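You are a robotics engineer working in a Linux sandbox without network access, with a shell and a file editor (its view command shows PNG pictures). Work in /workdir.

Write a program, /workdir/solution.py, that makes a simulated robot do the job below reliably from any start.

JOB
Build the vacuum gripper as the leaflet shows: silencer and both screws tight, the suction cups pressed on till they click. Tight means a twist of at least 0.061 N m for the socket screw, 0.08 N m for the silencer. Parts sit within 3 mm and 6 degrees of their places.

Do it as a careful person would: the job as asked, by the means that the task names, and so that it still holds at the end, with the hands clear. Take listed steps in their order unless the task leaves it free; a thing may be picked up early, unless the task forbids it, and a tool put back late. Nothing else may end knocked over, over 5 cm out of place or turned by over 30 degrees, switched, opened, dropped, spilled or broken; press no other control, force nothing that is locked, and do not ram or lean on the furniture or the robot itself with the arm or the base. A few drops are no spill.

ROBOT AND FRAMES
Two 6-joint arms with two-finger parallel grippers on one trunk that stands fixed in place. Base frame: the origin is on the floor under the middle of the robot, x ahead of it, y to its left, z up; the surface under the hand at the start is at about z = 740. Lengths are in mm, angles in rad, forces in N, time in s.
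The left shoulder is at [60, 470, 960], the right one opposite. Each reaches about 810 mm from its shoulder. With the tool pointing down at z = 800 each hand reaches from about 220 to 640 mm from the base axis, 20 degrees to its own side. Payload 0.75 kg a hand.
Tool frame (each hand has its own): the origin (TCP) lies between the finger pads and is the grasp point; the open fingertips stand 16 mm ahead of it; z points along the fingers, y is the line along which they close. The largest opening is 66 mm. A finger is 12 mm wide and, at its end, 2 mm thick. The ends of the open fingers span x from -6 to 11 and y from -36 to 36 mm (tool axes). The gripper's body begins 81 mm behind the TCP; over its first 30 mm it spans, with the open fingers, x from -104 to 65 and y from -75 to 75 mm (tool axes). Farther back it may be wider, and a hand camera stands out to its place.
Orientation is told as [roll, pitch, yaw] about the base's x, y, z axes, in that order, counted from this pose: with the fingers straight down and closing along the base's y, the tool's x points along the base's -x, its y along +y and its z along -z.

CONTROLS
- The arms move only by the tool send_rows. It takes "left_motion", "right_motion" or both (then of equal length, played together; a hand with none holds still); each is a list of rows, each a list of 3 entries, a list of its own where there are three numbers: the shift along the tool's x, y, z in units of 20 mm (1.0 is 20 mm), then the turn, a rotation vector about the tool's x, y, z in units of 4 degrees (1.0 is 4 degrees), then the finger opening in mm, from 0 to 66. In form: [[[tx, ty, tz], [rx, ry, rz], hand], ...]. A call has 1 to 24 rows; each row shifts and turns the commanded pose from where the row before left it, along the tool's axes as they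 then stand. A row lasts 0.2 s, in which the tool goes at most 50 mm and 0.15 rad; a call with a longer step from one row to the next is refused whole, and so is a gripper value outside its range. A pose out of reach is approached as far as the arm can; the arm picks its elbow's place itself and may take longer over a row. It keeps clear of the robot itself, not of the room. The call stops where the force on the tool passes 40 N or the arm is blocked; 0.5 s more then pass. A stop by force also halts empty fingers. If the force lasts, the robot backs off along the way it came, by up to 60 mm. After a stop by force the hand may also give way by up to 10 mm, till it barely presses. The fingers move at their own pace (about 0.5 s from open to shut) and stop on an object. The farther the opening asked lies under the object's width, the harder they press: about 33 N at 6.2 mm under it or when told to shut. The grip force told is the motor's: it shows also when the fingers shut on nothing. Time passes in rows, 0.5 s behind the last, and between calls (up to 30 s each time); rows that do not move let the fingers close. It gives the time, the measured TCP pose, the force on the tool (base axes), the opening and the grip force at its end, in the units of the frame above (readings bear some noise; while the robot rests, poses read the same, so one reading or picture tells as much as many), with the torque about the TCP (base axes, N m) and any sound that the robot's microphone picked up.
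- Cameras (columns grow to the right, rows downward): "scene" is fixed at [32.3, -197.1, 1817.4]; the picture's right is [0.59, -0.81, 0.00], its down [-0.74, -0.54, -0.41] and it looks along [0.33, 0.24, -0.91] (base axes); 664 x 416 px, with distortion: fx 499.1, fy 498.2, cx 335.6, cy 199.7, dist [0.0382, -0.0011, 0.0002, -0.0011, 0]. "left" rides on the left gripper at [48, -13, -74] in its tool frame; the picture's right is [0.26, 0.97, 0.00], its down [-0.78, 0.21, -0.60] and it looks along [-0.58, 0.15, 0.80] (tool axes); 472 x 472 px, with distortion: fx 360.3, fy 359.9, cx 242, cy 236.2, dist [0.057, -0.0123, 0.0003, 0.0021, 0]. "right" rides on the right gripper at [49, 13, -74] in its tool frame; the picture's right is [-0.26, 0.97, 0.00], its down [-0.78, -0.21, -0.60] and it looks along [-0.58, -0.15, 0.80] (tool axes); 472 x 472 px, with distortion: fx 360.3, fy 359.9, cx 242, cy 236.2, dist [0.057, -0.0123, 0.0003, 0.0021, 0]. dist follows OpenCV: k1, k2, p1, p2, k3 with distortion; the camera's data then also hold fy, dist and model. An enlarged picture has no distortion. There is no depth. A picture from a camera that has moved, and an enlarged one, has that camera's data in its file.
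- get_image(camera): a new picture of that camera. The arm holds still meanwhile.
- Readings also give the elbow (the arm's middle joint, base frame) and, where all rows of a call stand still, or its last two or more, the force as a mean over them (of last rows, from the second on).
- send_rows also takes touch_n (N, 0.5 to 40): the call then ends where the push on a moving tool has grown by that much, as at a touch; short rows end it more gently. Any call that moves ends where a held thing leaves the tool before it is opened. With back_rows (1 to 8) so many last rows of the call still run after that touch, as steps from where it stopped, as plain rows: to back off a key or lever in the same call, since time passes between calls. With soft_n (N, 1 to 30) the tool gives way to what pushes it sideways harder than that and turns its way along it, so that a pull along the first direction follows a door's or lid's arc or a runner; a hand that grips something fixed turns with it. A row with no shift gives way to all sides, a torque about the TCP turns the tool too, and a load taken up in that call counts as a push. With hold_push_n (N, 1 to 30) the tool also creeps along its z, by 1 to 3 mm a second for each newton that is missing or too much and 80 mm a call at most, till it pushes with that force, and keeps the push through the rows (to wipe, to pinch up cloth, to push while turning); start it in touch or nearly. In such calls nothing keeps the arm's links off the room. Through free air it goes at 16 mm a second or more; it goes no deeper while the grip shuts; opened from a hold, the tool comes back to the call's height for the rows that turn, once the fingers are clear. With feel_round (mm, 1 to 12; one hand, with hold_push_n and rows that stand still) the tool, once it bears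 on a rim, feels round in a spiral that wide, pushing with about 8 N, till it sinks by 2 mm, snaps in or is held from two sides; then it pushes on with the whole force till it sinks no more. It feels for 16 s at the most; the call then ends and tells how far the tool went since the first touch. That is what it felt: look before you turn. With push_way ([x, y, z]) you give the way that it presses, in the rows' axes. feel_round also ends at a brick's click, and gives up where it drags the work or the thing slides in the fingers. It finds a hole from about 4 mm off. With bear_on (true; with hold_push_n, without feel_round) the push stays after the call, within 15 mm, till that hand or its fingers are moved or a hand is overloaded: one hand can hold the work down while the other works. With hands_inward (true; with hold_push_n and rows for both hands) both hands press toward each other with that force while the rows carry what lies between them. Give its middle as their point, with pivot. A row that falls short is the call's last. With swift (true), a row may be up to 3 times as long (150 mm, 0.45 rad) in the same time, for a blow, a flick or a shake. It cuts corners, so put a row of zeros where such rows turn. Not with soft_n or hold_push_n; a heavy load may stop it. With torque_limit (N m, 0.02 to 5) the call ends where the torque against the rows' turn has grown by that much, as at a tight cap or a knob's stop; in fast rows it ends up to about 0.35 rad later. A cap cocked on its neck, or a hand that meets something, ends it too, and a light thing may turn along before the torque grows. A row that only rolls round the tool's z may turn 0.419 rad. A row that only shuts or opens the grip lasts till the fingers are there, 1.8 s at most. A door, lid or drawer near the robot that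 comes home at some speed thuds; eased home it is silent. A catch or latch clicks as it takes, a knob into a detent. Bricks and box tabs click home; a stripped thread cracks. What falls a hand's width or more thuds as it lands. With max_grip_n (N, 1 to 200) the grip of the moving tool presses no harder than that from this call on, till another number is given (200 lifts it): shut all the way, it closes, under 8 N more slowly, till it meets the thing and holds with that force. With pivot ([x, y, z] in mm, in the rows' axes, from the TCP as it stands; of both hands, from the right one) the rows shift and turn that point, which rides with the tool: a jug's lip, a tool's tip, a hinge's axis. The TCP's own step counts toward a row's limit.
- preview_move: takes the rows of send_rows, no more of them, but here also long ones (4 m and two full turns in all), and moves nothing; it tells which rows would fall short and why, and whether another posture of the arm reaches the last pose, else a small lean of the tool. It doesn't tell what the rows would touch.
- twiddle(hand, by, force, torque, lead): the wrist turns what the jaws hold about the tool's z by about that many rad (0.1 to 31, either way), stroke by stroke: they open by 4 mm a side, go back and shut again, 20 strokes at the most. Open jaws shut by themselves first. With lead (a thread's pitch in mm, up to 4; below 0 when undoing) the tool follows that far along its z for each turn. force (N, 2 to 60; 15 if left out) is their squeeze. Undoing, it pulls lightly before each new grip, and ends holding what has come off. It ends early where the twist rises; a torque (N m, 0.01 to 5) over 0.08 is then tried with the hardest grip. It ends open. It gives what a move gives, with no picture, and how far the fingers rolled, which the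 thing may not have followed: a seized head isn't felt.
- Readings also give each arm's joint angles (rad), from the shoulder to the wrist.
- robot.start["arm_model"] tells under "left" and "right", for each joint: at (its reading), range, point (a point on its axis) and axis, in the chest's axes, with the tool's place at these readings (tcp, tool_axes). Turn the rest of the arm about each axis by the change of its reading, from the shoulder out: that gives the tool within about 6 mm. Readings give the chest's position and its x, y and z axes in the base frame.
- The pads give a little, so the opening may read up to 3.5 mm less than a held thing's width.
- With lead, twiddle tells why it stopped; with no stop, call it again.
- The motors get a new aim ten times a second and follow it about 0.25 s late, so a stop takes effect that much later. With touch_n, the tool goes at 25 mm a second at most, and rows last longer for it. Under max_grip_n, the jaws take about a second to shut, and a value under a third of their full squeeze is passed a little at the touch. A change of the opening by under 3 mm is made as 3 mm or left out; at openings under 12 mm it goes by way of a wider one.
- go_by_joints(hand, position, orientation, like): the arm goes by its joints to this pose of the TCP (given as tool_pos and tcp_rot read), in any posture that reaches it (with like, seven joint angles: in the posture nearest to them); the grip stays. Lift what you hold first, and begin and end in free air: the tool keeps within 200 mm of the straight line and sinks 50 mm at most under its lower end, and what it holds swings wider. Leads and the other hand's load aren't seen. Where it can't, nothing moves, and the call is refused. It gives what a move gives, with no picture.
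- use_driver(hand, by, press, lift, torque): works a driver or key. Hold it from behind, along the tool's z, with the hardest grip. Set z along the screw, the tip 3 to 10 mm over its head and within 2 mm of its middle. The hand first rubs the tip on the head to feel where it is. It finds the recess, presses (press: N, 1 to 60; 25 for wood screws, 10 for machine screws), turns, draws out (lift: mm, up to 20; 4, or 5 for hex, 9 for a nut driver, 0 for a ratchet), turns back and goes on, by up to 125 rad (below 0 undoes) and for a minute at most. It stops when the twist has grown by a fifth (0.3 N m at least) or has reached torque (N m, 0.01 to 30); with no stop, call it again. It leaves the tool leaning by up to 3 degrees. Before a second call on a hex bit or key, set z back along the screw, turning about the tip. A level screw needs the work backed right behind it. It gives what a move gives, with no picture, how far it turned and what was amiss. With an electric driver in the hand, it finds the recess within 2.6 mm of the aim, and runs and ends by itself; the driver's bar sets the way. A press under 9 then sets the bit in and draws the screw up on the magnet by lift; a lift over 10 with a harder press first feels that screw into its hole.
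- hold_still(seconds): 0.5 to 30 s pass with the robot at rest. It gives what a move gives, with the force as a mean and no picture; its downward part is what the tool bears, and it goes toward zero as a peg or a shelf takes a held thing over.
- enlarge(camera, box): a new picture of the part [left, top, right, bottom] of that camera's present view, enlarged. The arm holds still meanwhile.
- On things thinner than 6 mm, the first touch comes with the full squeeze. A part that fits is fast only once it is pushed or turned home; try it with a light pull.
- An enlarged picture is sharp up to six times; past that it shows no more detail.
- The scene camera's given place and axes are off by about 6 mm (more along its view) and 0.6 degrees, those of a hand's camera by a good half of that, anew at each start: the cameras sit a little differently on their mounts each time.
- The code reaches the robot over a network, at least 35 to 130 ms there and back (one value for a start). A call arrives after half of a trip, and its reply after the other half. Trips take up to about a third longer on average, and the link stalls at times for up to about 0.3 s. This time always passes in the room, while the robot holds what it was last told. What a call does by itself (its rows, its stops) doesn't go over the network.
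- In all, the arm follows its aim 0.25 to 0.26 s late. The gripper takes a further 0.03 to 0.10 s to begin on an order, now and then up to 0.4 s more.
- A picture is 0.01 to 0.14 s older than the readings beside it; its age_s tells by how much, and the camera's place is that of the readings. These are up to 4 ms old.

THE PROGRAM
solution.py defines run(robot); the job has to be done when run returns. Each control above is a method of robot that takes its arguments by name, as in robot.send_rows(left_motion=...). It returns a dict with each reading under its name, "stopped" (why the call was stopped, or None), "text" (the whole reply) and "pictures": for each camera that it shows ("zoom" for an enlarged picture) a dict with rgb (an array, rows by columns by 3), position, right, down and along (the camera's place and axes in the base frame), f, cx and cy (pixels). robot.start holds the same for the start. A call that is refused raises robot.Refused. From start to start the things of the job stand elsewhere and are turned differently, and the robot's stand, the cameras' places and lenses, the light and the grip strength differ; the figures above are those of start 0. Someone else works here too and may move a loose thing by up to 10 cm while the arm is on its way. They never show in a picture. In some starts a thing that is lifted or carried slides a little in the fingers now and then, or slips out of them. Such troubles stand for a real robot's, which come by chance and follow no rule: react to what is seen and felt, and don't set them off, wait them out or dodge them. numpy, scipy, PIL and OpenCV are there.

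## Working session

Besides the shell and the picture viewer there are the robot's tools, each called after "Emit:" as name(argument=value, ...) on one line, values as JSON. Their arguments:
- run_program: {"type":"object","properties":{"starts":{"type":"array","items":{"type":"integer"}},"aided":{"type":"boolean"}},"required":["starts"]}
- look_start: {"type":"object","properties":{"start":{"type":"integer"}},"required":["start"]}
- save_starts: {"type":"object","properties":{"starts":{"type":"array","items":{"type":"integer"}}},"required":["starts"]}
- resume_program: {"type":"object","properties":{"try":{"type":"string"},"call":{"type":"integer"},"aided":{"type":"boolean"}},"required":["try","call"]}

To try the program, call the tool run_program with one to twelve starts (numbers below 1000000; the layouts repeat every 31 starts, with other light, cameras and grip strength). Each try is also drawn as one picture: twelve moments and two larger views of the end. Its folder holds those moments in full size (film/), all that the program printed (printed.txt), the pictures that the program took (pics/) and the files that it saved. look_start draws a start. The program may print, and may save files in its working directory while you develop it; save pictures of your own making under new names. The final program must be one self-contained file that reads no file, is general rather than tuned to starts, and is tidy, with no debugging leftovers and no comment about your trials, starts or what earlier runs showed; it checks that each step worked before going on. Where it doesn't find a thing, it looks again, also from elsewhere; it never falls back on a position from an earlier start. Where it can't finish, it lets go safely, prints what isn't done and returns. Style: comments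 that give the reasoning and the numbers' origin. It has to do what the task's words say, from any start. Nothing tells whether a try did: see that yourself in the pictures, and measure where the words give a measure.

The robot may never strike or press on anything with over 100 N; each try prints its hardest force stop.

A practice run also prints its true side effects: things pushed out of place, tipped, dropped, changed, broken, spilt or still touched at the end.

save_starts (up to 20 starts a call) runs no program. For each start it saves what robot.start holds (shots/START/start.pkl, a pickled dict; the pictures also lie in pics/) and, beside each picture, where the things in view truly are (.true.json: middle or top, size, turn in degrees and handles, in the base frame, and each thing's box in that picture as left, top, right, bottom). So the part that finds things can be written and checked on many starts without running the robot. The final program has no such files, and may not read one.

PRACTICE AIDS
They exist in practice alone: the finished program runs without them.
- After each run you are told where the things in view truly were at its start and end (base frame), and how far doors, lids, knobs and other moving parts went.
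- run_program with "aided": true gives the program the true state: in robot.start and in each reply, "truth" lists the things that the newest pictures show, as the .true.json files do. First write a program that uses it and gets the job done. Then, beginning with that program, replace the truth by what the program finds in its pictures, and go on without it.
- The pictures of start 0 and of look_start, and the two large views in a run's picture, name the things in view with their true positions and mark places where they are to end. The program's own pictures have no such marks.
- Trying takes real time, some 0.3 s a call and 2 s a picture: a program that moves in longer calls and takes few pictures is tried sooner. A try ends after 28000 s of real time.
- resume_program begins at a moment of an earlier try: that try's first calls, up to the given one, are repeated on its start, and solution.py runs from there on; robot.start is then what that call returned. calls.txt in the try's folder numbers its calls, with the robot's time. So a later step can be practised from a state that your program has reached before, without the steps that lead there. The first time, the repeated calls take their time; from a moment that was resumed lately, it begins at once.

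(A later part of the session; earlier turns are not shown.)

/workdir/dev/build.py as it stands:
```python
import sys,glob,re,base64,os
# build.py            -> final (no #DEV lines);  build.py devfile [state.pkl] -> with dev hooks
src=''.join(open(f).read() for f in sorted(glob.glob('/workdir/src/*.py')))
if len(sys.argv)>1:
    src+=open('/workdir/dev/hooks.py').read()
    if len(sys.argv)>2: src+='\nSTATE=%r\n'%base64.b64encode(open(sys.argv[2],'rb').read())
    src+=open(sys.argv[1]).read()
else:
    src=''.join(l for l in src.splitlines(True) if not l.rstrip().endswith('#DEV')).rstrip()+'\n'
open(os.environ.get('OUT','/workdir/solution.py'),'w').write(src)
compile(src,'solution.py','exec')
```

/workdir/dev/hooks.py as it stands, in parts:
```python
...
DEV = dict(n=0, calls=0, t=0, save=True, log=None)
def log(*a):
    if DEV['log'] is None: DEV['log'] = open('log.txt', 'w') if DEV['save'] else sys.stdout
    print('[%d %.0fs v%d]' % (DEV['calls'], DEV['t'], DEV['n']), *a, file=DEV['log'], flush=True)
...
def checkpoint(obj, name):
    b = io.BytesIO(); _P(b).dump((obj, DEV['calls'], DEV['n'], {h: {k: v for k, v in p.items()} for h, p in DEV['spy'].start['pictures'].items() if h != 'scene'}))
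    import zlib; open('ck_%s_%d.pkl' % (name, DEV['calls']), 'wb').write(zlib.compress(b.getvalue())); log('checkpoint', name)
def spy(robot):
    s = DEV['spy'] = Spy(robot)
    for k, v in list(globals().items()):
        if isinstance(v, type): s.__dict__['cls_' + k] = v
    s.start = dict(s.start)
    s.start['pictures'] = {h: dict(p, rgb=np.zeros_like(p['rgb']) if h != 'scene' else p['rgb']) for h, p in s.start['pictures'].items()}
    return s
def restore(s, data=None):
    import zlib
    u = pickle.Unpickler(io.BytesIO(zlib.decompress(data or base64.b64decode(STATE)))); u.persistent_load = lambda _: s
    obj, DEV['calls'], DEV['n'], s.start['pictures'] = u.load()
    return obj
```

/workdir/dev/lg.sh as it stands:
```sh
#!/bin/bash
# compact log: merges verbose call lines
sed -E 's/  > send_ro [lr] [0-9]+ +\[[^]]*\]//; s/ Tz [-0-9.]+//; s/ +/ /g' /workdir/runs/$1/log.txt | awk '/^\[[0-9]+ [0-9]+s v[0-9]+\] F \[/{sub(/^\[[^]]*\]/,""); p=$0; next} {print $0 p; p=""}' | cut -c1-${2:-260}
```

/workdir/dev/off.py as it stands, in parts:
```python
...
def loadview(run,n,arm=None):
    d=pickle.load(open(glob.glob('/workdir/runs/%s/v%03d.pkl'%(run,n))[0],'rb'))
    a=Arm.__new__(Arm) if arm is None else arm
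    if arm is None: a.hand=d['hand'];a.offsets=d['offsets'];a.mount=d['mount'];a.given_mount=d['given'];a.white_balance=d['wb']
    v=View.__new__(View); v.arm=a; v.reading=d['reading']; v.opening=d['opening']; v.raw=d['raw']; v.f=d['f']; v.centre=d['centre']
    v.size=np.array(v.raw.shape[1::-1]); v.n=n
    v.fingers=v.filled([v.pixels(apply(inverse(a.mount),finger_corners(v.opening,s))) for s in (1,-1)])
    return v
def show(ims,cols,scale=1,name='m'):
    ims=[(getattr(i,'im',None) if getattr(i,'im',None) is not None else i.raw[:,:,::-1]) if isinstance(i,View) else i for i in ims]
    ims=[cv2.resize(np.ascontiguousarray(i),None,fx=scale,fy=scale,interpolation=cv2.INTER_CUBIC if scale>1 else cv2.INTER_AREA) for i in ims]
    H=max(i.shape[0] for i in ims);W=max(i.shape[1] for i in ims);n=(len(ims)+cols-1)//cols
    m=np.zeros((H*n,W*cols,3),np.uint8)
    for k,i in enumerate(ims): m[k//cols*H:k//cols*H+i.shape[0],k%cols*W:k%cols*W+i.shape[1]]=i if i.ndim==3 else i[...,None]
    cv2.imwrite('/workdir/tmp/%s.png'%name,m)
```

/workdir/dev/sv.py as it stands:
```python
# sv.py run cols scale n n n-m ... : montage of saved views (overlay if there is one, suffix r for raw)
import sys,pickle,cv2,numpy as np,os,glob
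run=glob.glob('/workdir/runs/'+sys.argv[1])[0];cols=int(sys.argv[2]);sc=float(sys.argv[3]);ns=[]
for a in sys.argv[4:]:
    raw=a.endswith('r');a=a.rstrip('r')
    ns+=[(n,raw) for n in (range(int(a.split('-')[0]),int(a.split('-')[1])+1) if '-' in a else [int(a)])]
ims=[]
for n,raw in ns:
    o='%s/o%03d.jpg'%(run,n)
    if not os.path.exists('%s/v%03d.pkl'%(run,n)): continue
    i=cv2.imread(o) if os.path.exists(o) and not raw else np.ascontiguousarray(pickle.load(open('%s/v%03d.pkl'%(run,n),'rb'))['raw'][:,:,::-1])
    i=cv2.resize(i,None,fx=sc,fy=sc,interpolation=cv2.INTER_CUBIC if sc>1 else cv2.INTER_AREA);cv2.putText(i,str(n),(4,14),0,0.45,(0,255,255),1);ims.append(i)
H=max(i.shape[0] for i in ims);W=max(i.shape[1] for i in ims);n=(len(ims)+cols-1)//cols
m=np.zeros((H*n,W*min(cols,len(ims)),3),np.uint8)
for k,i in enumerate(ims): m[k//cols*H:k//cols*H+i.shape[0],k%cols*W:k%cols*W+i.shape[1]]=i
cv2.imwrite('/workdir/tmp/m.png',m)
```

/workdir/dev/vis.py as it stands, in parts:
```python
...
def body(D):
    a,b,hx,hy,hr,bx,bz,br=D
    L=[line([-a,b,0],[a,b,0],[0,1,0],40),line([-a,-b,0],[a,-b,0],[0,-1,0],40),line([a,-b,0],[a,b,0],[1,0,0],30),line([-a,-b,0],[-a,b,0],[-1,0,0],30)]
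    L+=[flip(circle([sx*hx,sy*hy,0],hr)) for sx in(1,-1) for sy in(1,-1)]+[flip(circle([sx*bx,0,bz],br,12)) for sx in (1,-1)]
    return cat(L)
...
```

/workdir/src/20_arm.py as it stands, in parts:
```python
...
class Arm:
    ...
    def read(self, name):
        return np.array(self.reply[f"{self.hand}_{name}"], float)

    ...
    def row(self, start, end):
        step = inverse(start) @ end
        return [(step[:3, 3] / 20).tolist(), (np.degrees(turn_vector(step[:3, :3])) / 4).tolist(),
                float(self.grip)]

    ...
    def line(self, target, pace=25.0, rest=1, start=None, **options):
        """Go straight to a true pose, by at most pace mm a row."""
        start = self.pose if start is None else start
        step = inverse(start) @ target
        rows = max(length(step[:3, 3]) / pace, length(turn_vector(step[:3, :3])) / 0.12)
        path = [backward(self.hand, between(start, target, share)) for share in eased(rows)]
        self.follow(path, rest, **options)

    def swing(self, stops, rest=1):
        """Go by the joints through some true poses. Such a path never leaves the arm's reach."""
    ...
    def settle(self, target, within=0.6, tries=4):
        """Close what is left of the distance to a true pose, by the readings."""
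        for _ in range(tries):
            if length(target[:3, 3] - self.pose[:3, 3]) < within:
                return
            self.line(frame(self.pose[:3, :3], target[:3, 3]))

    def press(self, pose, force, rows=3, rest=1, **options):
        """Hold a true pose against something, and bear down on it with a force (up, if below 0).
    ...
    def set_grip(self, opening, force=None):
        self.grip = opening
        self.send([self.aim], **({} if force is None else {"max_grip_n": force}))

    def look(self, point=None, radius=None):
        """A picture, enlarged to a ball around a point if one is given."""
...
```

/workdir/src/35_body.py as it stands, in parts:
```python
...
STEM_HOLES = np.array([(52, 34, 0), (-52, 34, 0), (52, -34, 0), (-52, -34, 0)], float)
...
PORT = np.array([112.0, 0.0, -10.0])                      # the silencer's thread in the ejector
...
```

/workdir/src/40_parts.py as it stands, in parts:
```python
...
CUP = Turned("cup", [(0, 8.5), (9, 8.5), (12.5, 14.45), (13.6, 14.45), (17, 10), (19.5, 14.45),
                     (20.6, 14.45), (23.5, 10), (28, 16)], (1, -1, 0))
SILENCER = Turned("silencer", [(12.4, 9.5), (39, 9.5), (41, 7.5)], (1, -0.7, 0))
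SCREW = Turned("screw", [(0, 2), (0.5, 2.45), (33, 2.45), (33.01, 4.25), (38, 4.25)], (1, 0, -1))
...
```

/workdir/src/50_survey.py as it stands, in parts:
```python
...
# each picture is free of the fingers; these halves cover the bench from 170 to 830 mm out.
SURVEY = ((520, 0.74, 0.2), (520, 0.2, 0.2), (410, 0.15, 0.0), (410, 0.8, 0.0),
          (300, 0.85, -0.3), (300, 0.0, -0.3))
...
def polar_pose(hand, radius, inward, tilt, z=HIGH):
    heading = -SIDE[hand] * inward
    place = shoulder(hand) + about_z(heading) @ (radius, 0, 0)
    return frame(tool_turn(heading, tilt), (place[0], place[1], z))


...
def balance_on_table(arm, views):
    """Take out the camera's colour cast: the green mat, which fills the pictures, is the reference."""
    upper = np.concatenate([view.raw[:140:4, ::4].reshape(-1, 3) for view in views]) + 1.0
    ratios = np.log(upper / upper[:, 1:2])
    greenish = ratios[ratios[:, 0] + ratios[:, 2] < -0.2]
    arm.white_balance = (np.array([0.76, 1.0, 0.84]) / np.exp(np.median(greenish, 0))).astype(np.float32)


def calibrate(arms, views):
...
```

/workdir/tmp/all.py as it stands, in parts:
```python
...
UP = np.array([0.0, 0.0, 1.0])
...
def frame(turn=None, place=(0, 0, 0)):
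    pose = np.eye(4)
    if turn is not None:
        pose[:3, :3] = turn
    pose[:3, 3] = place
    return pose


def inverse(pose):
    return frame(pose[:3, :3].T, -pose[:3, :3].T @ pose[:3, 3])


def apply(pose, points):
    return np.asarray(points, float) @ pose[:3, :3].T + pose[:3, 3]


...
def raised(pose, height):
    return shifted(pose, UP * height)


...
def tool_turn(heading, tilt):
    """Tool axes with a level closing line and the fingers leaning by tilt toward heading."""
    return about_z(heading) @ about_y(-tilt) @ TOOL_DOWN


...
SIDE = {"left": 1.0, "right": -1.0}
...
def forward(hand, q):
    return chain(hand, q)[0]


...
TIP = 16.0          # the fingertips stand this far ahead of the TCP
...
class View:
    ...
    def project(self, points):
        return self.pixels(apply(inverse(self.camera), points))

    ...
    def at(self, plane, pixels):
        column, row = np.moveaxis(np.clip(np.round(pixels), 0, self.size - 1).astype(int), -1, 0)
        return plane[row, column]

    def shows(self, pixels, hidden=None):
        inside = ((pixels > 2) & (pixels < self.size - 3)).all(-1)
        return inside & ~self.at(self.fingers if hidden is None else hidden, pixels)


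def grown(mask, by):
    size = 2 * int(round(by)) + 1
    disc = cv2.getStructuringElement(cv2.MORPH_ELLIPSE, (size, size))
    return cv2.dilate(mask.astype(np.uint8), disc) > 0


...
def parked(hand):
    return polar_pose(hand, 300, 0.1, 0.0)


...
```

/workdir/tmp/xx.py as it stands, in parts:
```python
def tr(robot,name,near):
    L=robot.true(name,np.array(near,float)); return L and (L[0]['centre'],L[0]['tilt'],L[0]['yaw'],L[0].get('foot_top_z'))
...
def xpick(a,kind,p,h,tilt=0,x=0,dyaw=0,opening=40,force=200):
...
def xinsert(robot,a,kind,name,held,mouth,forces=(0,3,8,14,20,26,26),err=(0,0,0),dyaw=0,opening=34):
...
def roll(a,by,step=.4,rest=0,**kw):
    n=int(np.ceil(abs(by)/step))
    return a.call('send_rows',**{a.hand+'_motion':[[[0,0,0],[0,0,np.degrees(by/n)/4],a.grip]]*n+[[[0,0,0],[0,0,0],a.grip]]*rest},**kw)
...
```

```bash
cd /workdir
cat > tmp/x.py <<'EOF'
def run(robot):
    robot=spy(robot); c,held=restore(robot); L,R=c.arms; a=R; a.reply=robot.robot.start; DEV['calls']=420; a.way*=0; a.aim=forward('right',a.reading)
    mouth=apply(c.body,(24,0,11))
    tip=lambda: apply(inverse(a.pose),mouth)-(0,0,TIP)
    a.set_grip(16)
    for x,z in ((0,1),(3.3,1),(3.3,2.5)):
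        T=frame(tool_turn(.8,0)); T[:3,3]=mouth-T[:3,:3]@(x,0,TIP+z); a.line(raised(T,10)); a.line(T); a.settle(T,.4,6); log(tip()); a.press(a.pose,0,1,0)
        for grip in (0,16):
            Z=[]
            for k in range(3):
                a.set_grip(grip); t0=tip()
                for j in range(5):
                    roll(a,.08); Z.append(a.read('ft_torque')[2])
                t1=tip(); a.set_grip(16); roll(a,-.4)
                if not grip: a.look(mouth+UP*5,12); log(t0,t1,tr(robot,'socket screw',mouth))
            log(x,z,grip,np.array(Z),'mean %.3f'%np.mean(np.reshape(Z,(3,5))[:,1:]),t1)
    a.line(raised(a.pose,100)); checkpoint(c,'sc4')
EOF
cat dev/xlib.py tmp/x.py > tmp/xx.py; python3 dev/build.py tmp/xx.py runs/018_start0/ck_sc3_353.pkl
```

```text
(no output)
```

Emit:
resume_program(try="019_start0", call=420, aided=true)

```text
start 0: the program ran to its end; ended at 835 s after 176 calls; force stops 0; side effects: none; picture: runs/021_start0/film.png
truly, at the start (base frame, mm): brass stem middle [553.0, 286.0, 766.0], turned -51.0 degrees; brass stem middle [224.0, 187.0, 766.0], turned 107.0 degrees; brass stem middle [360.0, 11.0, 766.0], turned 155.0 degrees; brass stem middle [336.0, 332.0, 766.0], turned -69.0 degrees; keeper middle [440.0, 98.0, 756.0], turned -90.0 degrees; suction cup middle [299.0, 21.0, 754.0], turned -154.0 degrees; suction cup middle [307.0, -134.0, 754.0], turned 48.0 degrees; suction cup middle [328.0, -470.0, 754.0], turned -114.0 degrees; silencer middle [245.0, 46.0, 761.0], turned -133.0 degrees; silencer block middle [270.0, -200.0, 747.0], turned -90.0 degrees; stem board middle [310.0, 170.0, 751.0], turned -90.0 degrees; leaflet middle [638.0, -12.0, 873.0], turned -98.0 degrees; peg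 board middle [310.0, -360.0, 747.0], turned -90.0 degrees; hex driver middle [479.0, -428.0, 807.0], turned -91.0 degrees; screw block middle [480.0, -389.0, 755.0], turned -91.0 degrees
truly, at the end (base frame, mm): brass stem middle [361.0, -48.0, 812.0], turned 169.0 degrees; brass stem middle [429.0, -152.0, 812.0], turned 146.0 degrees; brass stem middle [361.0, -152.0, 812.0], turned -79.0 degrees; keeper middle [396.0, -100.0, 809.0], turned -90.0 degrees; suction cup middle [299.0, 21.0, 754.0], turned -154.0 degrees; suction cup middle [307.0, -134.0, 754.0], turned 48.0 degrees; socket screw middle [395.0, -124.0, 799.0], turned -169.0 degrees; silencer middle [395.0, -212.0, 806.0], turned -155.0 degrees; silencer block middle [270.0, -200.0, 747.0], turned -90.0 degrees; leaflet middle [638.0, -12.0, 873.0], turned -98.0 degrees; keeper rest middle [440.0, 99.0, 746.0], turned -90.0 degrees; peg board middle [310.0, -360.0, 747.0], turned -90.0 degrees; hex driver middle [480.0, -427.0, 807.0], turned -91.0 degrees; screw block middle [480.0, -389.0, 755.0], turned -91.0 degrees; stem board middle [310.0, 170.0, 751.0], turned -90.0 degrees
```

```bash
cd /workdir && grep -v hold_st runs/021*/log.txt | sed -E 's/ +/ /g' | cut -c1-250
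```

```text
[423 697s v65] [-0.14 0.18 0.97]
[433 704s v66] [0.19 0.33 0.97] [0.49 0.35 1.35] ([395.0, -124.0, 799.0], 0, -157.0, [780.0, 818.0])
[442 711s v67] [0.49 0.23 2.15] [0.44 0.47 2.24] ([395.0, -124.0, 799.0], 0, -159.0, [780.0, 818.0])
[451 717s v68] [-0.06 0.09 2.37] [0.13 0.3 2.36] ([395.0, -124.0, 799.0], 0, -160.0, [780.0, 818.0])
[451 717s v68] 0 1 0 [0.16 0.15 0.08 0.12 0.08 0.2 0.11 0.11 0.12 0.12 0.14 0.13 0.11 0.06 0.03] mean 0.102 [0.13 0.3 2.36]
[475 736s v68] 0 1 16 [ 0.07 0.03 -0.01 0.01 0.04 0.06 0.04 0.04 0.05 0.02 0.04 0.05 0.03 0.05 -0.01] mean 0.028 [ 1.66 -0.49 3.47]
[483 745s v68] [3.77 0.01 0.72]
[493 753s v69] [3.61 0.31 1.01] [4.17 0.35 1.59] ([395.0, -124.0, 799.0], 0, -165.0, [780.0, 818.0])
[502 759s v70] [3.96 0.28 1.42] [4.67 0.61 1.66] ([395.0, -124.0, 799.0], 0, -166.0, [780.0, 818.0])
[511 766s v71] [4.72 0.32 1.4 ] [5.39 0.58 1.42] ([395.0, -124.0, 799.0], 0, -168.0, [780.0, 818.0])
[511 766s v71] 3.3 1 0 [0.17 0.16 0.17 0.15 0.15 0.12 0.19 0.18 0.15 0.14 0.1 0.19 0.19 0.19 0.17] mean 0.169 [5.39 0.58 1.42]
[535 784s v71] 3.3 1 16 [ 0.03 0.05 -0.01 0.04 0.03 0.01 0.05 0.02 0.06 0.01 0.01 0.04 0.01 0.02 0.02] mean 0.028 [ 3.78 -1.23 1.32]
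[543 794s v71] [2.83 0.2 2.31]
[553 801s v72] [3.54 0.17 2.4 ] [3.27 0.43 2.16] ([395.0, -124.0, 799.0], 0, -169.0, [780.0, 818.0])
[562 808s v73] [2.51 0.34 2.6 ] [2.97 0.55 2.76] ([395.0, -124.0, 799.0], 0, -169.0, [780.0, 818.0])
[571 814s v74] [2.62 0.12 2.91] [3.12 0.6 2.85] ([395.0, -124.0, 799.0], 0, -169.0, [780.0, 818.0])
[571 814s v74] 3.3 2.5 0 [ 0.03 0.15 0.13 0.13 0.09 0. 0.06 0.14 0.09 0.09 -0.02 0.06 0.09 0.08 0.06] mean 0.098 [3.12 0.6 2.85]
[595 832s v74] 3.3 2.5 16 [-0.02 0. 0.02 0. 0. -0.02 0.01 0.02 0.01 -0.02 0.02 0.02 0. 0.02 0.01] mean 0.007 [ 2.66 -1.17 3.61]
[596 835s v74] checkpoint sc4
```

```bash
cd /workdir
cat > tmp/x.py <<'EOF'
def run(robot):
    robot=spy(robot); c=restore(robot); L,R=c.arms
    H=sorted(apply(c.body,STEM_HOLES).tolist(),key=lambda p:(p[0]>395,p[1]>-100)); H=np.array(H)+UP*36
    held=xpick(R,CUP,(328,-470,740.5),26,x=3,opening=50)
    xinsert(robot,R,CUP,'suction cup',held,H[2],forces=(0,3,6,10,14,18,22,26),opening=46); R.swing([parked('right')])
    checkpoint(c,'c1')
    held=xpick(L,CUP,(300,22.5,740.5),22,tilt=.65,x=-2,opening=50,dyaw=-.4)
    xinsert(robot,L,CUP,'suction cup',held,H[0],forces=(0,3,6,10,14,18,22),opening=46); L.swing([parked('left')])
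    checkpoint(c,'c2')
    held=xpick(R,CUP,(307.5,-134,740.5),26,x=3,opening=44,dyaw=-.8)
    xinsert(robot,R,CUP,'suction cup',held,H[3],forces=(0,3,3,6,6,10,14,18),opening=46,err=(2,0,0))
    checkpoint(c,'c3'); a=R
    port=apply(c.body,PORT); T=frame(tool_turn(0,0)); T[:3,3]=port+UP*33-T[:3,0]*2; a.grip=32
    a.swing([raised(T,70)]); a.line(T); a.settle(T); a.press(a.pose,0,1,0)
    for f in (12,20,200):
        a.set_grip(0,f); Z=[]
        for j in range(8): roll(a,.08); Z.append(a.read('ft_torque')[2])
        g=a.read('gripper_force'); a.set_grip(30); roll(a,-.64); a.look(port,30); log(f,g,np.array(Z),tr(robot,'silencer',port))
    a.line(raised(a.pose,100))
EOF
cat dev/xlib.py tmp/x.py > tmp/xx.py; python3 dev/build.py tmp/xx.py runs/021_start0/ck_sc4_596.pkl
```

```text
(no output)
```

Emit:
resume_program(try="021_start0", call=596, aided=true)

```text
start 0: the program ran to its end; ended at 1006 s after 138 calls; force stops 0; side effects: none; picture: runs/022_start0/film.png
truly, at the start (base frame, mm): brass stem middle [553.0, 286.0, 766.0], turned -51.0 degrees; brass stem middle [224.0, 187.0, 766.0], turned 107.0 degrees; brass stem middle [360.0, 11.0, 766.0], turned 155.0 degrees; brass stem middle [336.0, 332.0, 766.0], turned -69.0 degrees; keeper middle [440.0, 98.0, 756.0], turned -90.0 degrees; suction cup middle [299.0, 21.0, 754.0], turned -154.0 degrees; suction cup middle [307.0, -134.0, 754.0], turned 48.0 degrees; suction cup middle [328.0, -470.0, 754.0], turned -114.0 degrees; silencer middle [245.0, 46.0, 761.0], turned -133.0 degrees; silencer block middle [270.0, -200.0, 747.0], turned -90.0 degrees; stem board middle [310.0, 170.0, 751.0], turned -90.0 degrees; leaflet middle [638.0, -12.0, 873.0], turned -98.0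 degrees; peg board middle [310.0, -360.0, 747.0], turned -90.0 degrees; hex driver middle [479.0, -428.0, 807.0], turned -91.0 degrees; screw block middle [480.0, -389.0, 755.0], turned -91.0 degrees
truly, at the end (base frame, mm): brass stem middle [361.0, -48.0, 812.0], turned 169.0 degrees; brass stem middle [429.0, -152.0, 812.0], turned 146.0 degrees; keeper middle [396.0, -100.0, 809.0], turned -90.0 degrees; suction cup middle [361.0, -152.0, 844.0], turned -140.0 degrees; suction cup middle [429.0, -48.0, 844.0], turned 87.0 degrees; suction cup middle [429.0, -152.0, 844.0], turned -73.0 degrees; socket screw middle [395.0, -124.0, 799.0], turned -169.0 degrees; socket screw middle [480.0, -377.0, 763.0], turned -91.0 degrees; silencer middle [395.0, -212.0, 806.0], turned -166.0 degrees; silencer block middle [270.0, -200.0, 747.0], turned -90.0 degrees; hex driver middle [480.0, -427.0, 807.0], turned -91.0 degrees; peg board middle [310.0, -360.0, 747.0], turned -90.0 degrees; screw block middle [480.0, -389.0, 755.0], turned -91.0 degrees; leaflet middle [638.0, -12.0, 873.0], turned -98.0 degrees; keeper rest middle [440.0, 99.0, 746.0], turned -90.0 degrees; stem board middle [310.0, 170.0, 751.0], turned -90.0 degrees
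```

```bash
cd /workdir && dev/lg.sh '022*' 300; python3 dev/sv.py 022* 4 0.6 75-86
```

```text
[598 839s v75] loc cup [ 328.88 -469.21 740.9 ] 100 0.90
[605 848s v75] at grasp [ 0.1 -0.16 1.15]
[606 849s v75] grip 23.6 33.1
[613 861s v75] stretch 505.4169504286241
[614 861s v76] inhand [ 3.02 0. 27.16] [ 0.01 0. -1. ] -> [ 3.88 -0.2 27.51] [ 0. -0. -1.] 69 0.97 [0.19 0.2 0.08 0.66 0.52 0. ] world mid [ 429.9 -151.23 857.38]
[614 861s v76] hover [0.51 0.24 6.23] ([429.0, -153.0, 858.0], 0, -73.0, [844.0, 872.0])
[615 862s v76] F 0 foot [-0.02 -0.13 -0.89] rot [-0.14 -0.42 0.21] F [1.5, 1.0, 5.0] w 28.5 33.0 
[616 863s v76] F 3 foot [ 0.57 0.31 -1.8 ] rot [-0.14 -0.62 0.22] F [3.5, 1.5, 7.3] w 28.5 33.2 
[617 865s v76] F 6 foot [ 0.66 0.28 -6.39] rot [-0.17 -0.55 0.26] F [6.1, 4.4, 6.1] w 28.5 33.6 
[618 866s v76] F 10 foot [ 1.2 0.35 -7.7 ] rot [-0.16 -0.86 0.29] F [7.5, 6.0, 19.1] w 28.5 33.5 {'heard': 'snap'}
[619 868s v76] F 14 foot [ 1.4 0.38 -7.74] rot [ 0.06 -0.98 0.33] F [6.8, 5.2, 25.4] w 28.5 33.1 
[620 869s v76] F 18 foot [ 1.32 0.26 -7.72] rot [-0.06 -1.1 0.33] F [5.7, 3.8, 25.5] w 28.5 32.9 
[621 870s v76] F 22 foot [ 1.35 0.18 -7.73] rot [-0.06 -1.16 0.34] F [9.2, 7.1, 33.3] w 28.5 33.8 
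[622 872s v76] F 26 foot [ 1.25 0.08 -7.73] rot [-0.06 -1.17 0.34] F [10.2, 8.3, 35.2] w 28.5 32.6 
[623 872s v77] inhand [ 3.02 0. 27.16] [ 0.01 0. -1. ] -> [ 3.88 -0.24 27.49] [ 0. 0. -1.] 69 0.97 [0.19 0.2 0.08 0.66 0.53 0. ] world mid [ 430.44 -151.53 843.42]
[623 872s v77] ([429.0, -152.0, 844.0], 1, -73.0, [830.0, 858.0])
[624 873s v77] relaxed [ 0.75 0.41 -7.52] F [2.3, 2.7, -8.5] w 28.5 33.2 
[625 874s v77] opened [-1.12 -1.42 -7.19]
[627 876s v78] ([429.0, -152.0, 844.0], 0, -73.0, [830.0, 858.0])
[628 879s v78] checkpoint c1
[630 884s v79] loc cup [301.43 24.75 739.95] 87 0.97
[637 893s v79] at grasp [-0.02 -0.16 -0.31]
[638 894s v79] grip 22.8 33.4
[645 906s v79] stretch 570.2246829612548
[646 906s v80] inhand [11.25 0. 17.17] [-0.61 -0.01 -0.79] -> [10.77 -1.22 14.54] [-0.61 0.09 -0.79] 94 0.77 [0.03 0.11 0.04 0.13 0.09 0. ] world mid [ 361.82 -148.87 857.93]
[646 906s v80] hover [0.37 0.67 4.11] ([360.0, -151.0, 858.0], 6, -138.0, [842.0, 874.0])
[647 907s v80] F 0 foot [ 1.24 -0.56 3.43] rot [-0.05 -0.51 -0.06] F [0.7, -1.9, 1.6] w 27.6 33.1 
[648 908s v80] F 3 foot [ 0.7 1.13 -2.38] rot [-0.12 0.06 0.03] F [1.0, -1.2, 3.4] w 27.6 33.0 
[649 910s v80] F 6 foot [ 1.51 1.27 -3.08] rot [-0.16 -0.07 -0.03] F [0.7, -0.7, 6.3] w 27.6 33.3 
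[650 911s v80] F 10 foot [ 1.65 1.52 -3.87] rot [-0.31 0.01 -0.01] F [-1.0, 2.1, 10.4] w 27.4 33.4 
[651 913s v80] F 14 foot [ 2.14 1.51 -4.39] rot [-0.13 -0.01 0.22] F [3.3, -6.4, 14.5] w 27.4 32.7 
[652 914s v80] F 18 foot [ 1.09 2.53 -9.39] rot [-0.25 0.38 0.11] F [7.5, -13.6, 14.3] w 27.2 33.2 
[653 915s v80] F 22 foot [ 1.72 2.08 -10.38] rot [-0.19 -0. 0.22] F [12.0, -20.5, 24.1] w 27.2 32.8 {'heard': 'snap'}
[654 915s v81] inhand [11.25 0. 17.17] [-0.61 -0.01 -0.79] -> [ 9.58 -0.49 15. ] [-0.55 0.05 -0.83] 91 0.88 [0.03 0.1 0.03 0.14 0.09 0. ] world mid [ 363.3 -147.61 843.81]
[654 915s v81] ([361.0, -150.0, 844.0], 5, -140.0, [828.0, 860.0])
[655 917s v81] relaxed [ 0.69 1.9 -10.09] F [0.3, 1.6, -7.6] w 27.2 32.8 
[656 918s v81] opened [ 0.78 1.94 -9.69]
[658 920s v82] ([361.0, -152.0, 844.0], 0, -140.0, [830.0, 858.0])
[659 925s v82] checkpoint c2
[661 929s v83] loc cup [ 308.71 -133.47 739.24] 100 0.88
[670 940s v83] at grasp [ 0.11 -0.27 0.5 ]
[671 941s v83] grip 23.4 32.7
[676 950s v83] stretch 577.7906699764047
[677 950s v84] inhand [ 3.11 0. 26.5 ] [ 0. 0. -1.] -> [ 3.36 -0.67 25.4 ] [ 0. 0.02 -1. ] 64 1.00 [0.24 0.21 0.08 0.75 0.7 0. ] world mid [432.04 -47.12 857.57]
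[677 950s v84] hover [ 2. -0.06 4.97] ([431.0, -49.0, 859.0], 2, 87.0, [844.0, 873.0])
[678 951s v84] F 0 foot [ 0.13 0.31 -4.87] rot [-0.08 0.06 -0.13] F [3.5, 4.1, 3.7] w 28.1 33.2 
[679 953s v84] F 3 foot [ 0.28 0.04 -8.38] rot [-0.07 -0.06 -0.1 ] F [0.0, 2.0, 6.1] w 28.1 33.1 
[680 954s v84] F 3 foot [ 0.51 0.16 -8.78] rot [-0.07 -0.15 -0.09] F [2.5, 4.2, 12.8] w 28.1 32.9 
[681 956s v84] F 6 foot [ 0.51 0.48 -9.66] rot [-0.26 -0.32 -0.06] F [-3.8, -4.3, 10.6] w 28.1 32.8 {'heard': 'snap'}
[682 957s v84] F 6 foot [ 0.49 0.46 -9.66] rot [-0.26 -0.26 -0.06] F [-4.3, -3.4, 10.8] w 28.1 33.0 
[683 958s v84] F 10 foot [ 0.5 0.47 -9.76] rot [-0.26 -0.28 -0.06] F [5.0, 7.0, 19.4] w 28.1 33.0 
[684 960s v84] F 14 foot [ 0.56 0.41 -9.77] rot [-0.26 -0.43 -0.17] F [1.9, 0.5, 20.5] w 28.1 33.3 
[685 961s v84] F 18 foot [ 0.65 0.32 -9.77] rot [-0.25 -0.43 -0.04] F [3.3, 3.8, 25.0] w 28.1 33.0 
[686 961s v85] inhand [ 3.11 0. 26.5 ] [ 0. 0. -1.] -> [ 3.36 -0.66 25.36] [ 0. 0.02 -1. ] 64 1.00 [0.23 0.21 0.08 0.74 0.69 0. ] world mid [430.71 -46.95 842.86]
[686 961s v85] ([429.0, -48.0, 844.0], 1, 87.0, [830.0, 858.0])
[687 962s v85] relaxed [ 0.16 0.51 -9.56] F [-5.9, -6.5, -9.8] w 28.1 32.8 
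[688 963s v85] opened [ 0.69 -0.03 -9.27]
[690 965s v86] ([429.0, -48.0, 844.0], 0, 87.0, [830.0, 858.0])
[690 965s v86] checkpoint c3
[709 985s v87] 12 9.9 [0.17 0.14 0.14 0.16 0.16 0.17 0.12 0.1 ] ([395.0, -212.0, 806.0], 0, -160.0, [785.0, 826.0])
[721 995s v88] 20 18.8 [0.21 0.21 0.2 0.19 0.2 0.26 0.16 0.17] ([395.0, -212.0, 806.0], 0, -166.0, [785.0, 826.0])
[733 1004s v89] 200 33.1 [0.39 0.31 0.29 0.24 0.3 0.38 0.26 0.25] ([395.0, -212.0, 806.0], 0, -166.0, [785.0, 826.0])
```

```bash
cd /workdir
cat > tmp/a.py <<'EOF'
exec(open('/workdir/dev/off.py').read())
import zlib
def loadck(path):
    class R: start={'pictures':{}}; Refused=Exception
    s=spy(R()); return restore(s,open(path,'rb').read())
ims=[]
for st in (0,7,27):
    c=loadck('/workdir/runs/012_start%d/ck_cal_47.pkl'%st); A={a.hand:a for a in c.arms}
    V=[loadview('012_start%d'%st,n) for n in range(1,13)]
    for v in V: v.arm=A[v.arm.hand]
    X,Y=np.mgrid[900:100:-2,700:-700:-2]; P=np.stack([X,Y,0*X+740],-1).astype(float)
    S=[]
    for v in V:
        px=v.project(P); ok=v.shows(px,grown(v.fingers,4)); col=v.at(v.raw,px)*v.arm.white_balance; col[~ok]=np.nan; S.append(col)
    S=np.array(S); n=(~np.isnan(S[...,0])).sum(0)
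    ims+=[np.clip(np.nan_to_num(np.nanmedian(S,0))[:,:,::-1]*1.3,0,255).astype(np.uint8),cv2.applyColorMap((n*36).clip(0,255).astype(np.uint8),cv2.COLORMAP_JET)]
show(ims[::2]+ims[1:2],2)
EOF
python3 tmp/a.py 2>&1 | grep -v -i warn; cat >> dev/off.py <<'EOF'
def loadck(path):
    class R: start={'pictures':{}}; Refused=Exception
    s=spy(R()); return restore(s,open(glob.glob('/workdir/runs/'+path)[0],'rb').read())
EOF
```

```text
  ims+=[np.clip(np.nan_to_num(np.nanmedian(S,0))[:,:,::-1]*1.3,0,255).astype(np.uint8),cv2.applyColorMap((n*36).clip(0,255).astype(np.uint8),cv2.COLORMAP_JET)]
```

View /workdir/tmp/m.png

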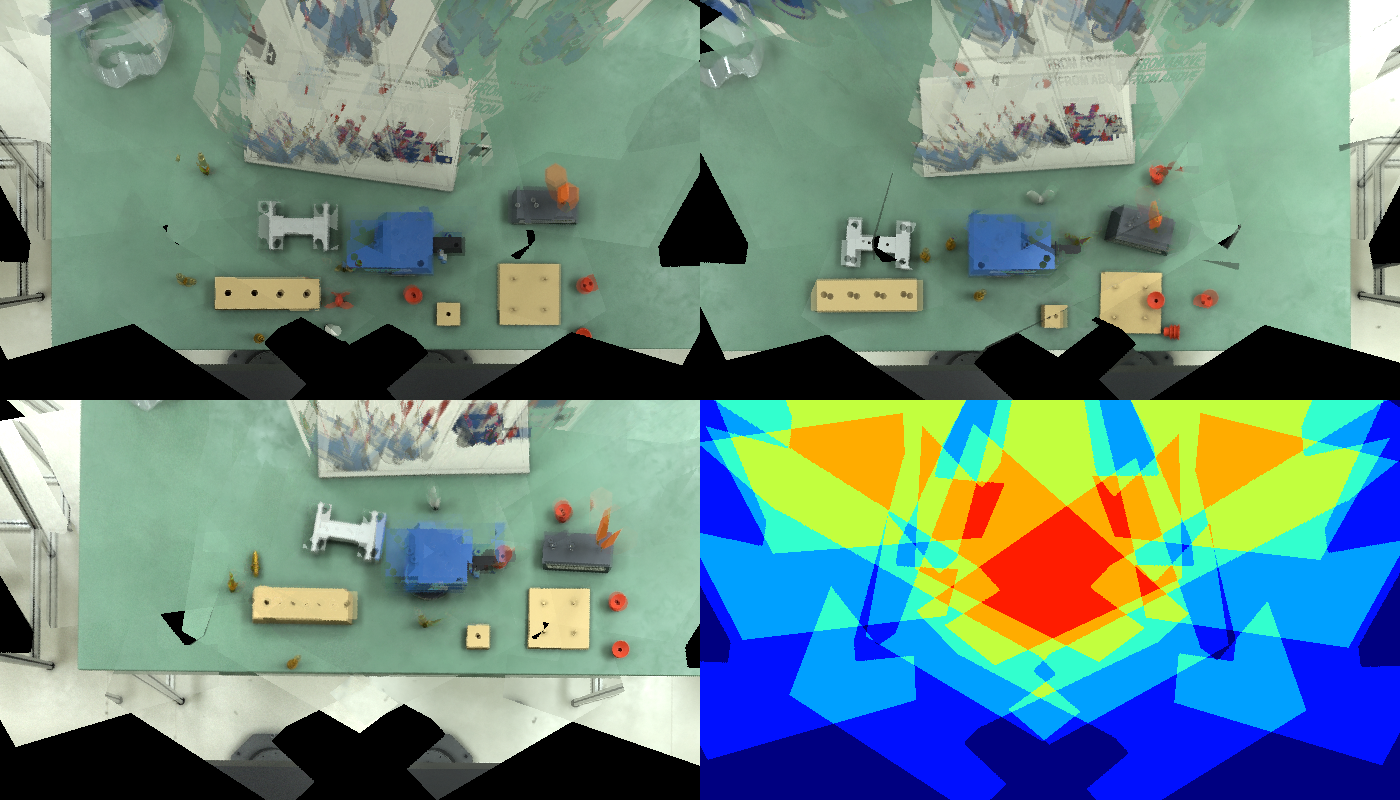

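```bash
cd /workdir && python3 - <<'EOF'
s=open('src/50_survey.py').read()
a=s.index('SURVEY = ');b=s.index('HIGH = ')
s=s[:a]+'''SURVEY = ((390, 1.15, 0.0), (410, 0.65, 0.0), (520, 0.8, 0.2), (520, 0.25, 0.2), (400, 0.05, 0.0),
          (260, -0.05, -0.3), (260, 0.55, -0.3), (280, 1.1, -0.3))
'''+s[b:]
open('src/50_survey.py','w').write(s)
EOF
cat > tmp/x.py <<'EOF'
def run(robot):
    robot=spy(robot)
    arms=[Arm(robot,h) for h in SIDE]; views=[]; T=[]
    arms[1].swing([parked('right')])
    for a in arms:
        own=[]
        for pose in SURVEY:
            a.swing([polar_pose(a.hand, *pose)]); own.append(a.look()); T+=[t for t in robot.truth if not any(u['centre']==t['centre'] for u in T)]
            for t in robot.truth:
                p=np.array(t['centre'])
                if t['name'] in('brass stem','suction cup','silencer') and own[-1].shows(own[-1].project(p)) and DEV.setdefault(str(p),0)<(1+(t['tilt']>5 or t['name']=='silencer')):
                    DEV[str(p)]+=1; a.look(p,70); log(t['name'],p,t['tilt'])
        balance_on_table(a,own); views+=own; log(a.white_balance); a.swing([parked(a.hand)])
    c=calibrate(arms,views)
    checkpoint(c,'cal'); pickle.dump((T,[v.n for v in views]),open('truth.pkl','wb'))
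    if abs(c.body[0,3]-395)<2 and abs(c.body[1,3]+99)<2:
      a=arms[1]; robot=robot.robot
      for x,y,hd,tl in [(x,-150,hd,tl) for hd,tl in((0,0),(1.57,0),(0,-.4),(1.57,.6)) for x in (200,220,240,260,280)]+[(x,-470,hd,-.2) for hd in (0,1.57) for x in (200,220,240,260)]+[(x,-100,.5,.6) for x in (280,300,320,340)]:
        lo,hi=760,888
        def ok(z):
            t=robot.preview_move(right_motion=[a.row(a.aim,frame(tool_turn(hd,tl),(x,y,z)))])['text']; DEV['txt']=t if 'short' in t else DEV.get('txt'); return 'short' not in t
        DEV['txt']=''
        if ok(lo): hi=lo
        while hi-lo>8:
            m=(lo+hi)/2
            if ok(m): hi=m
            else: lo=m
        log('min z',x,y,hd,tl,hi,DEV['txt'][58:190])
EOF
python3 dev/build.py tmp/x.py
```

```text
(no output)
```

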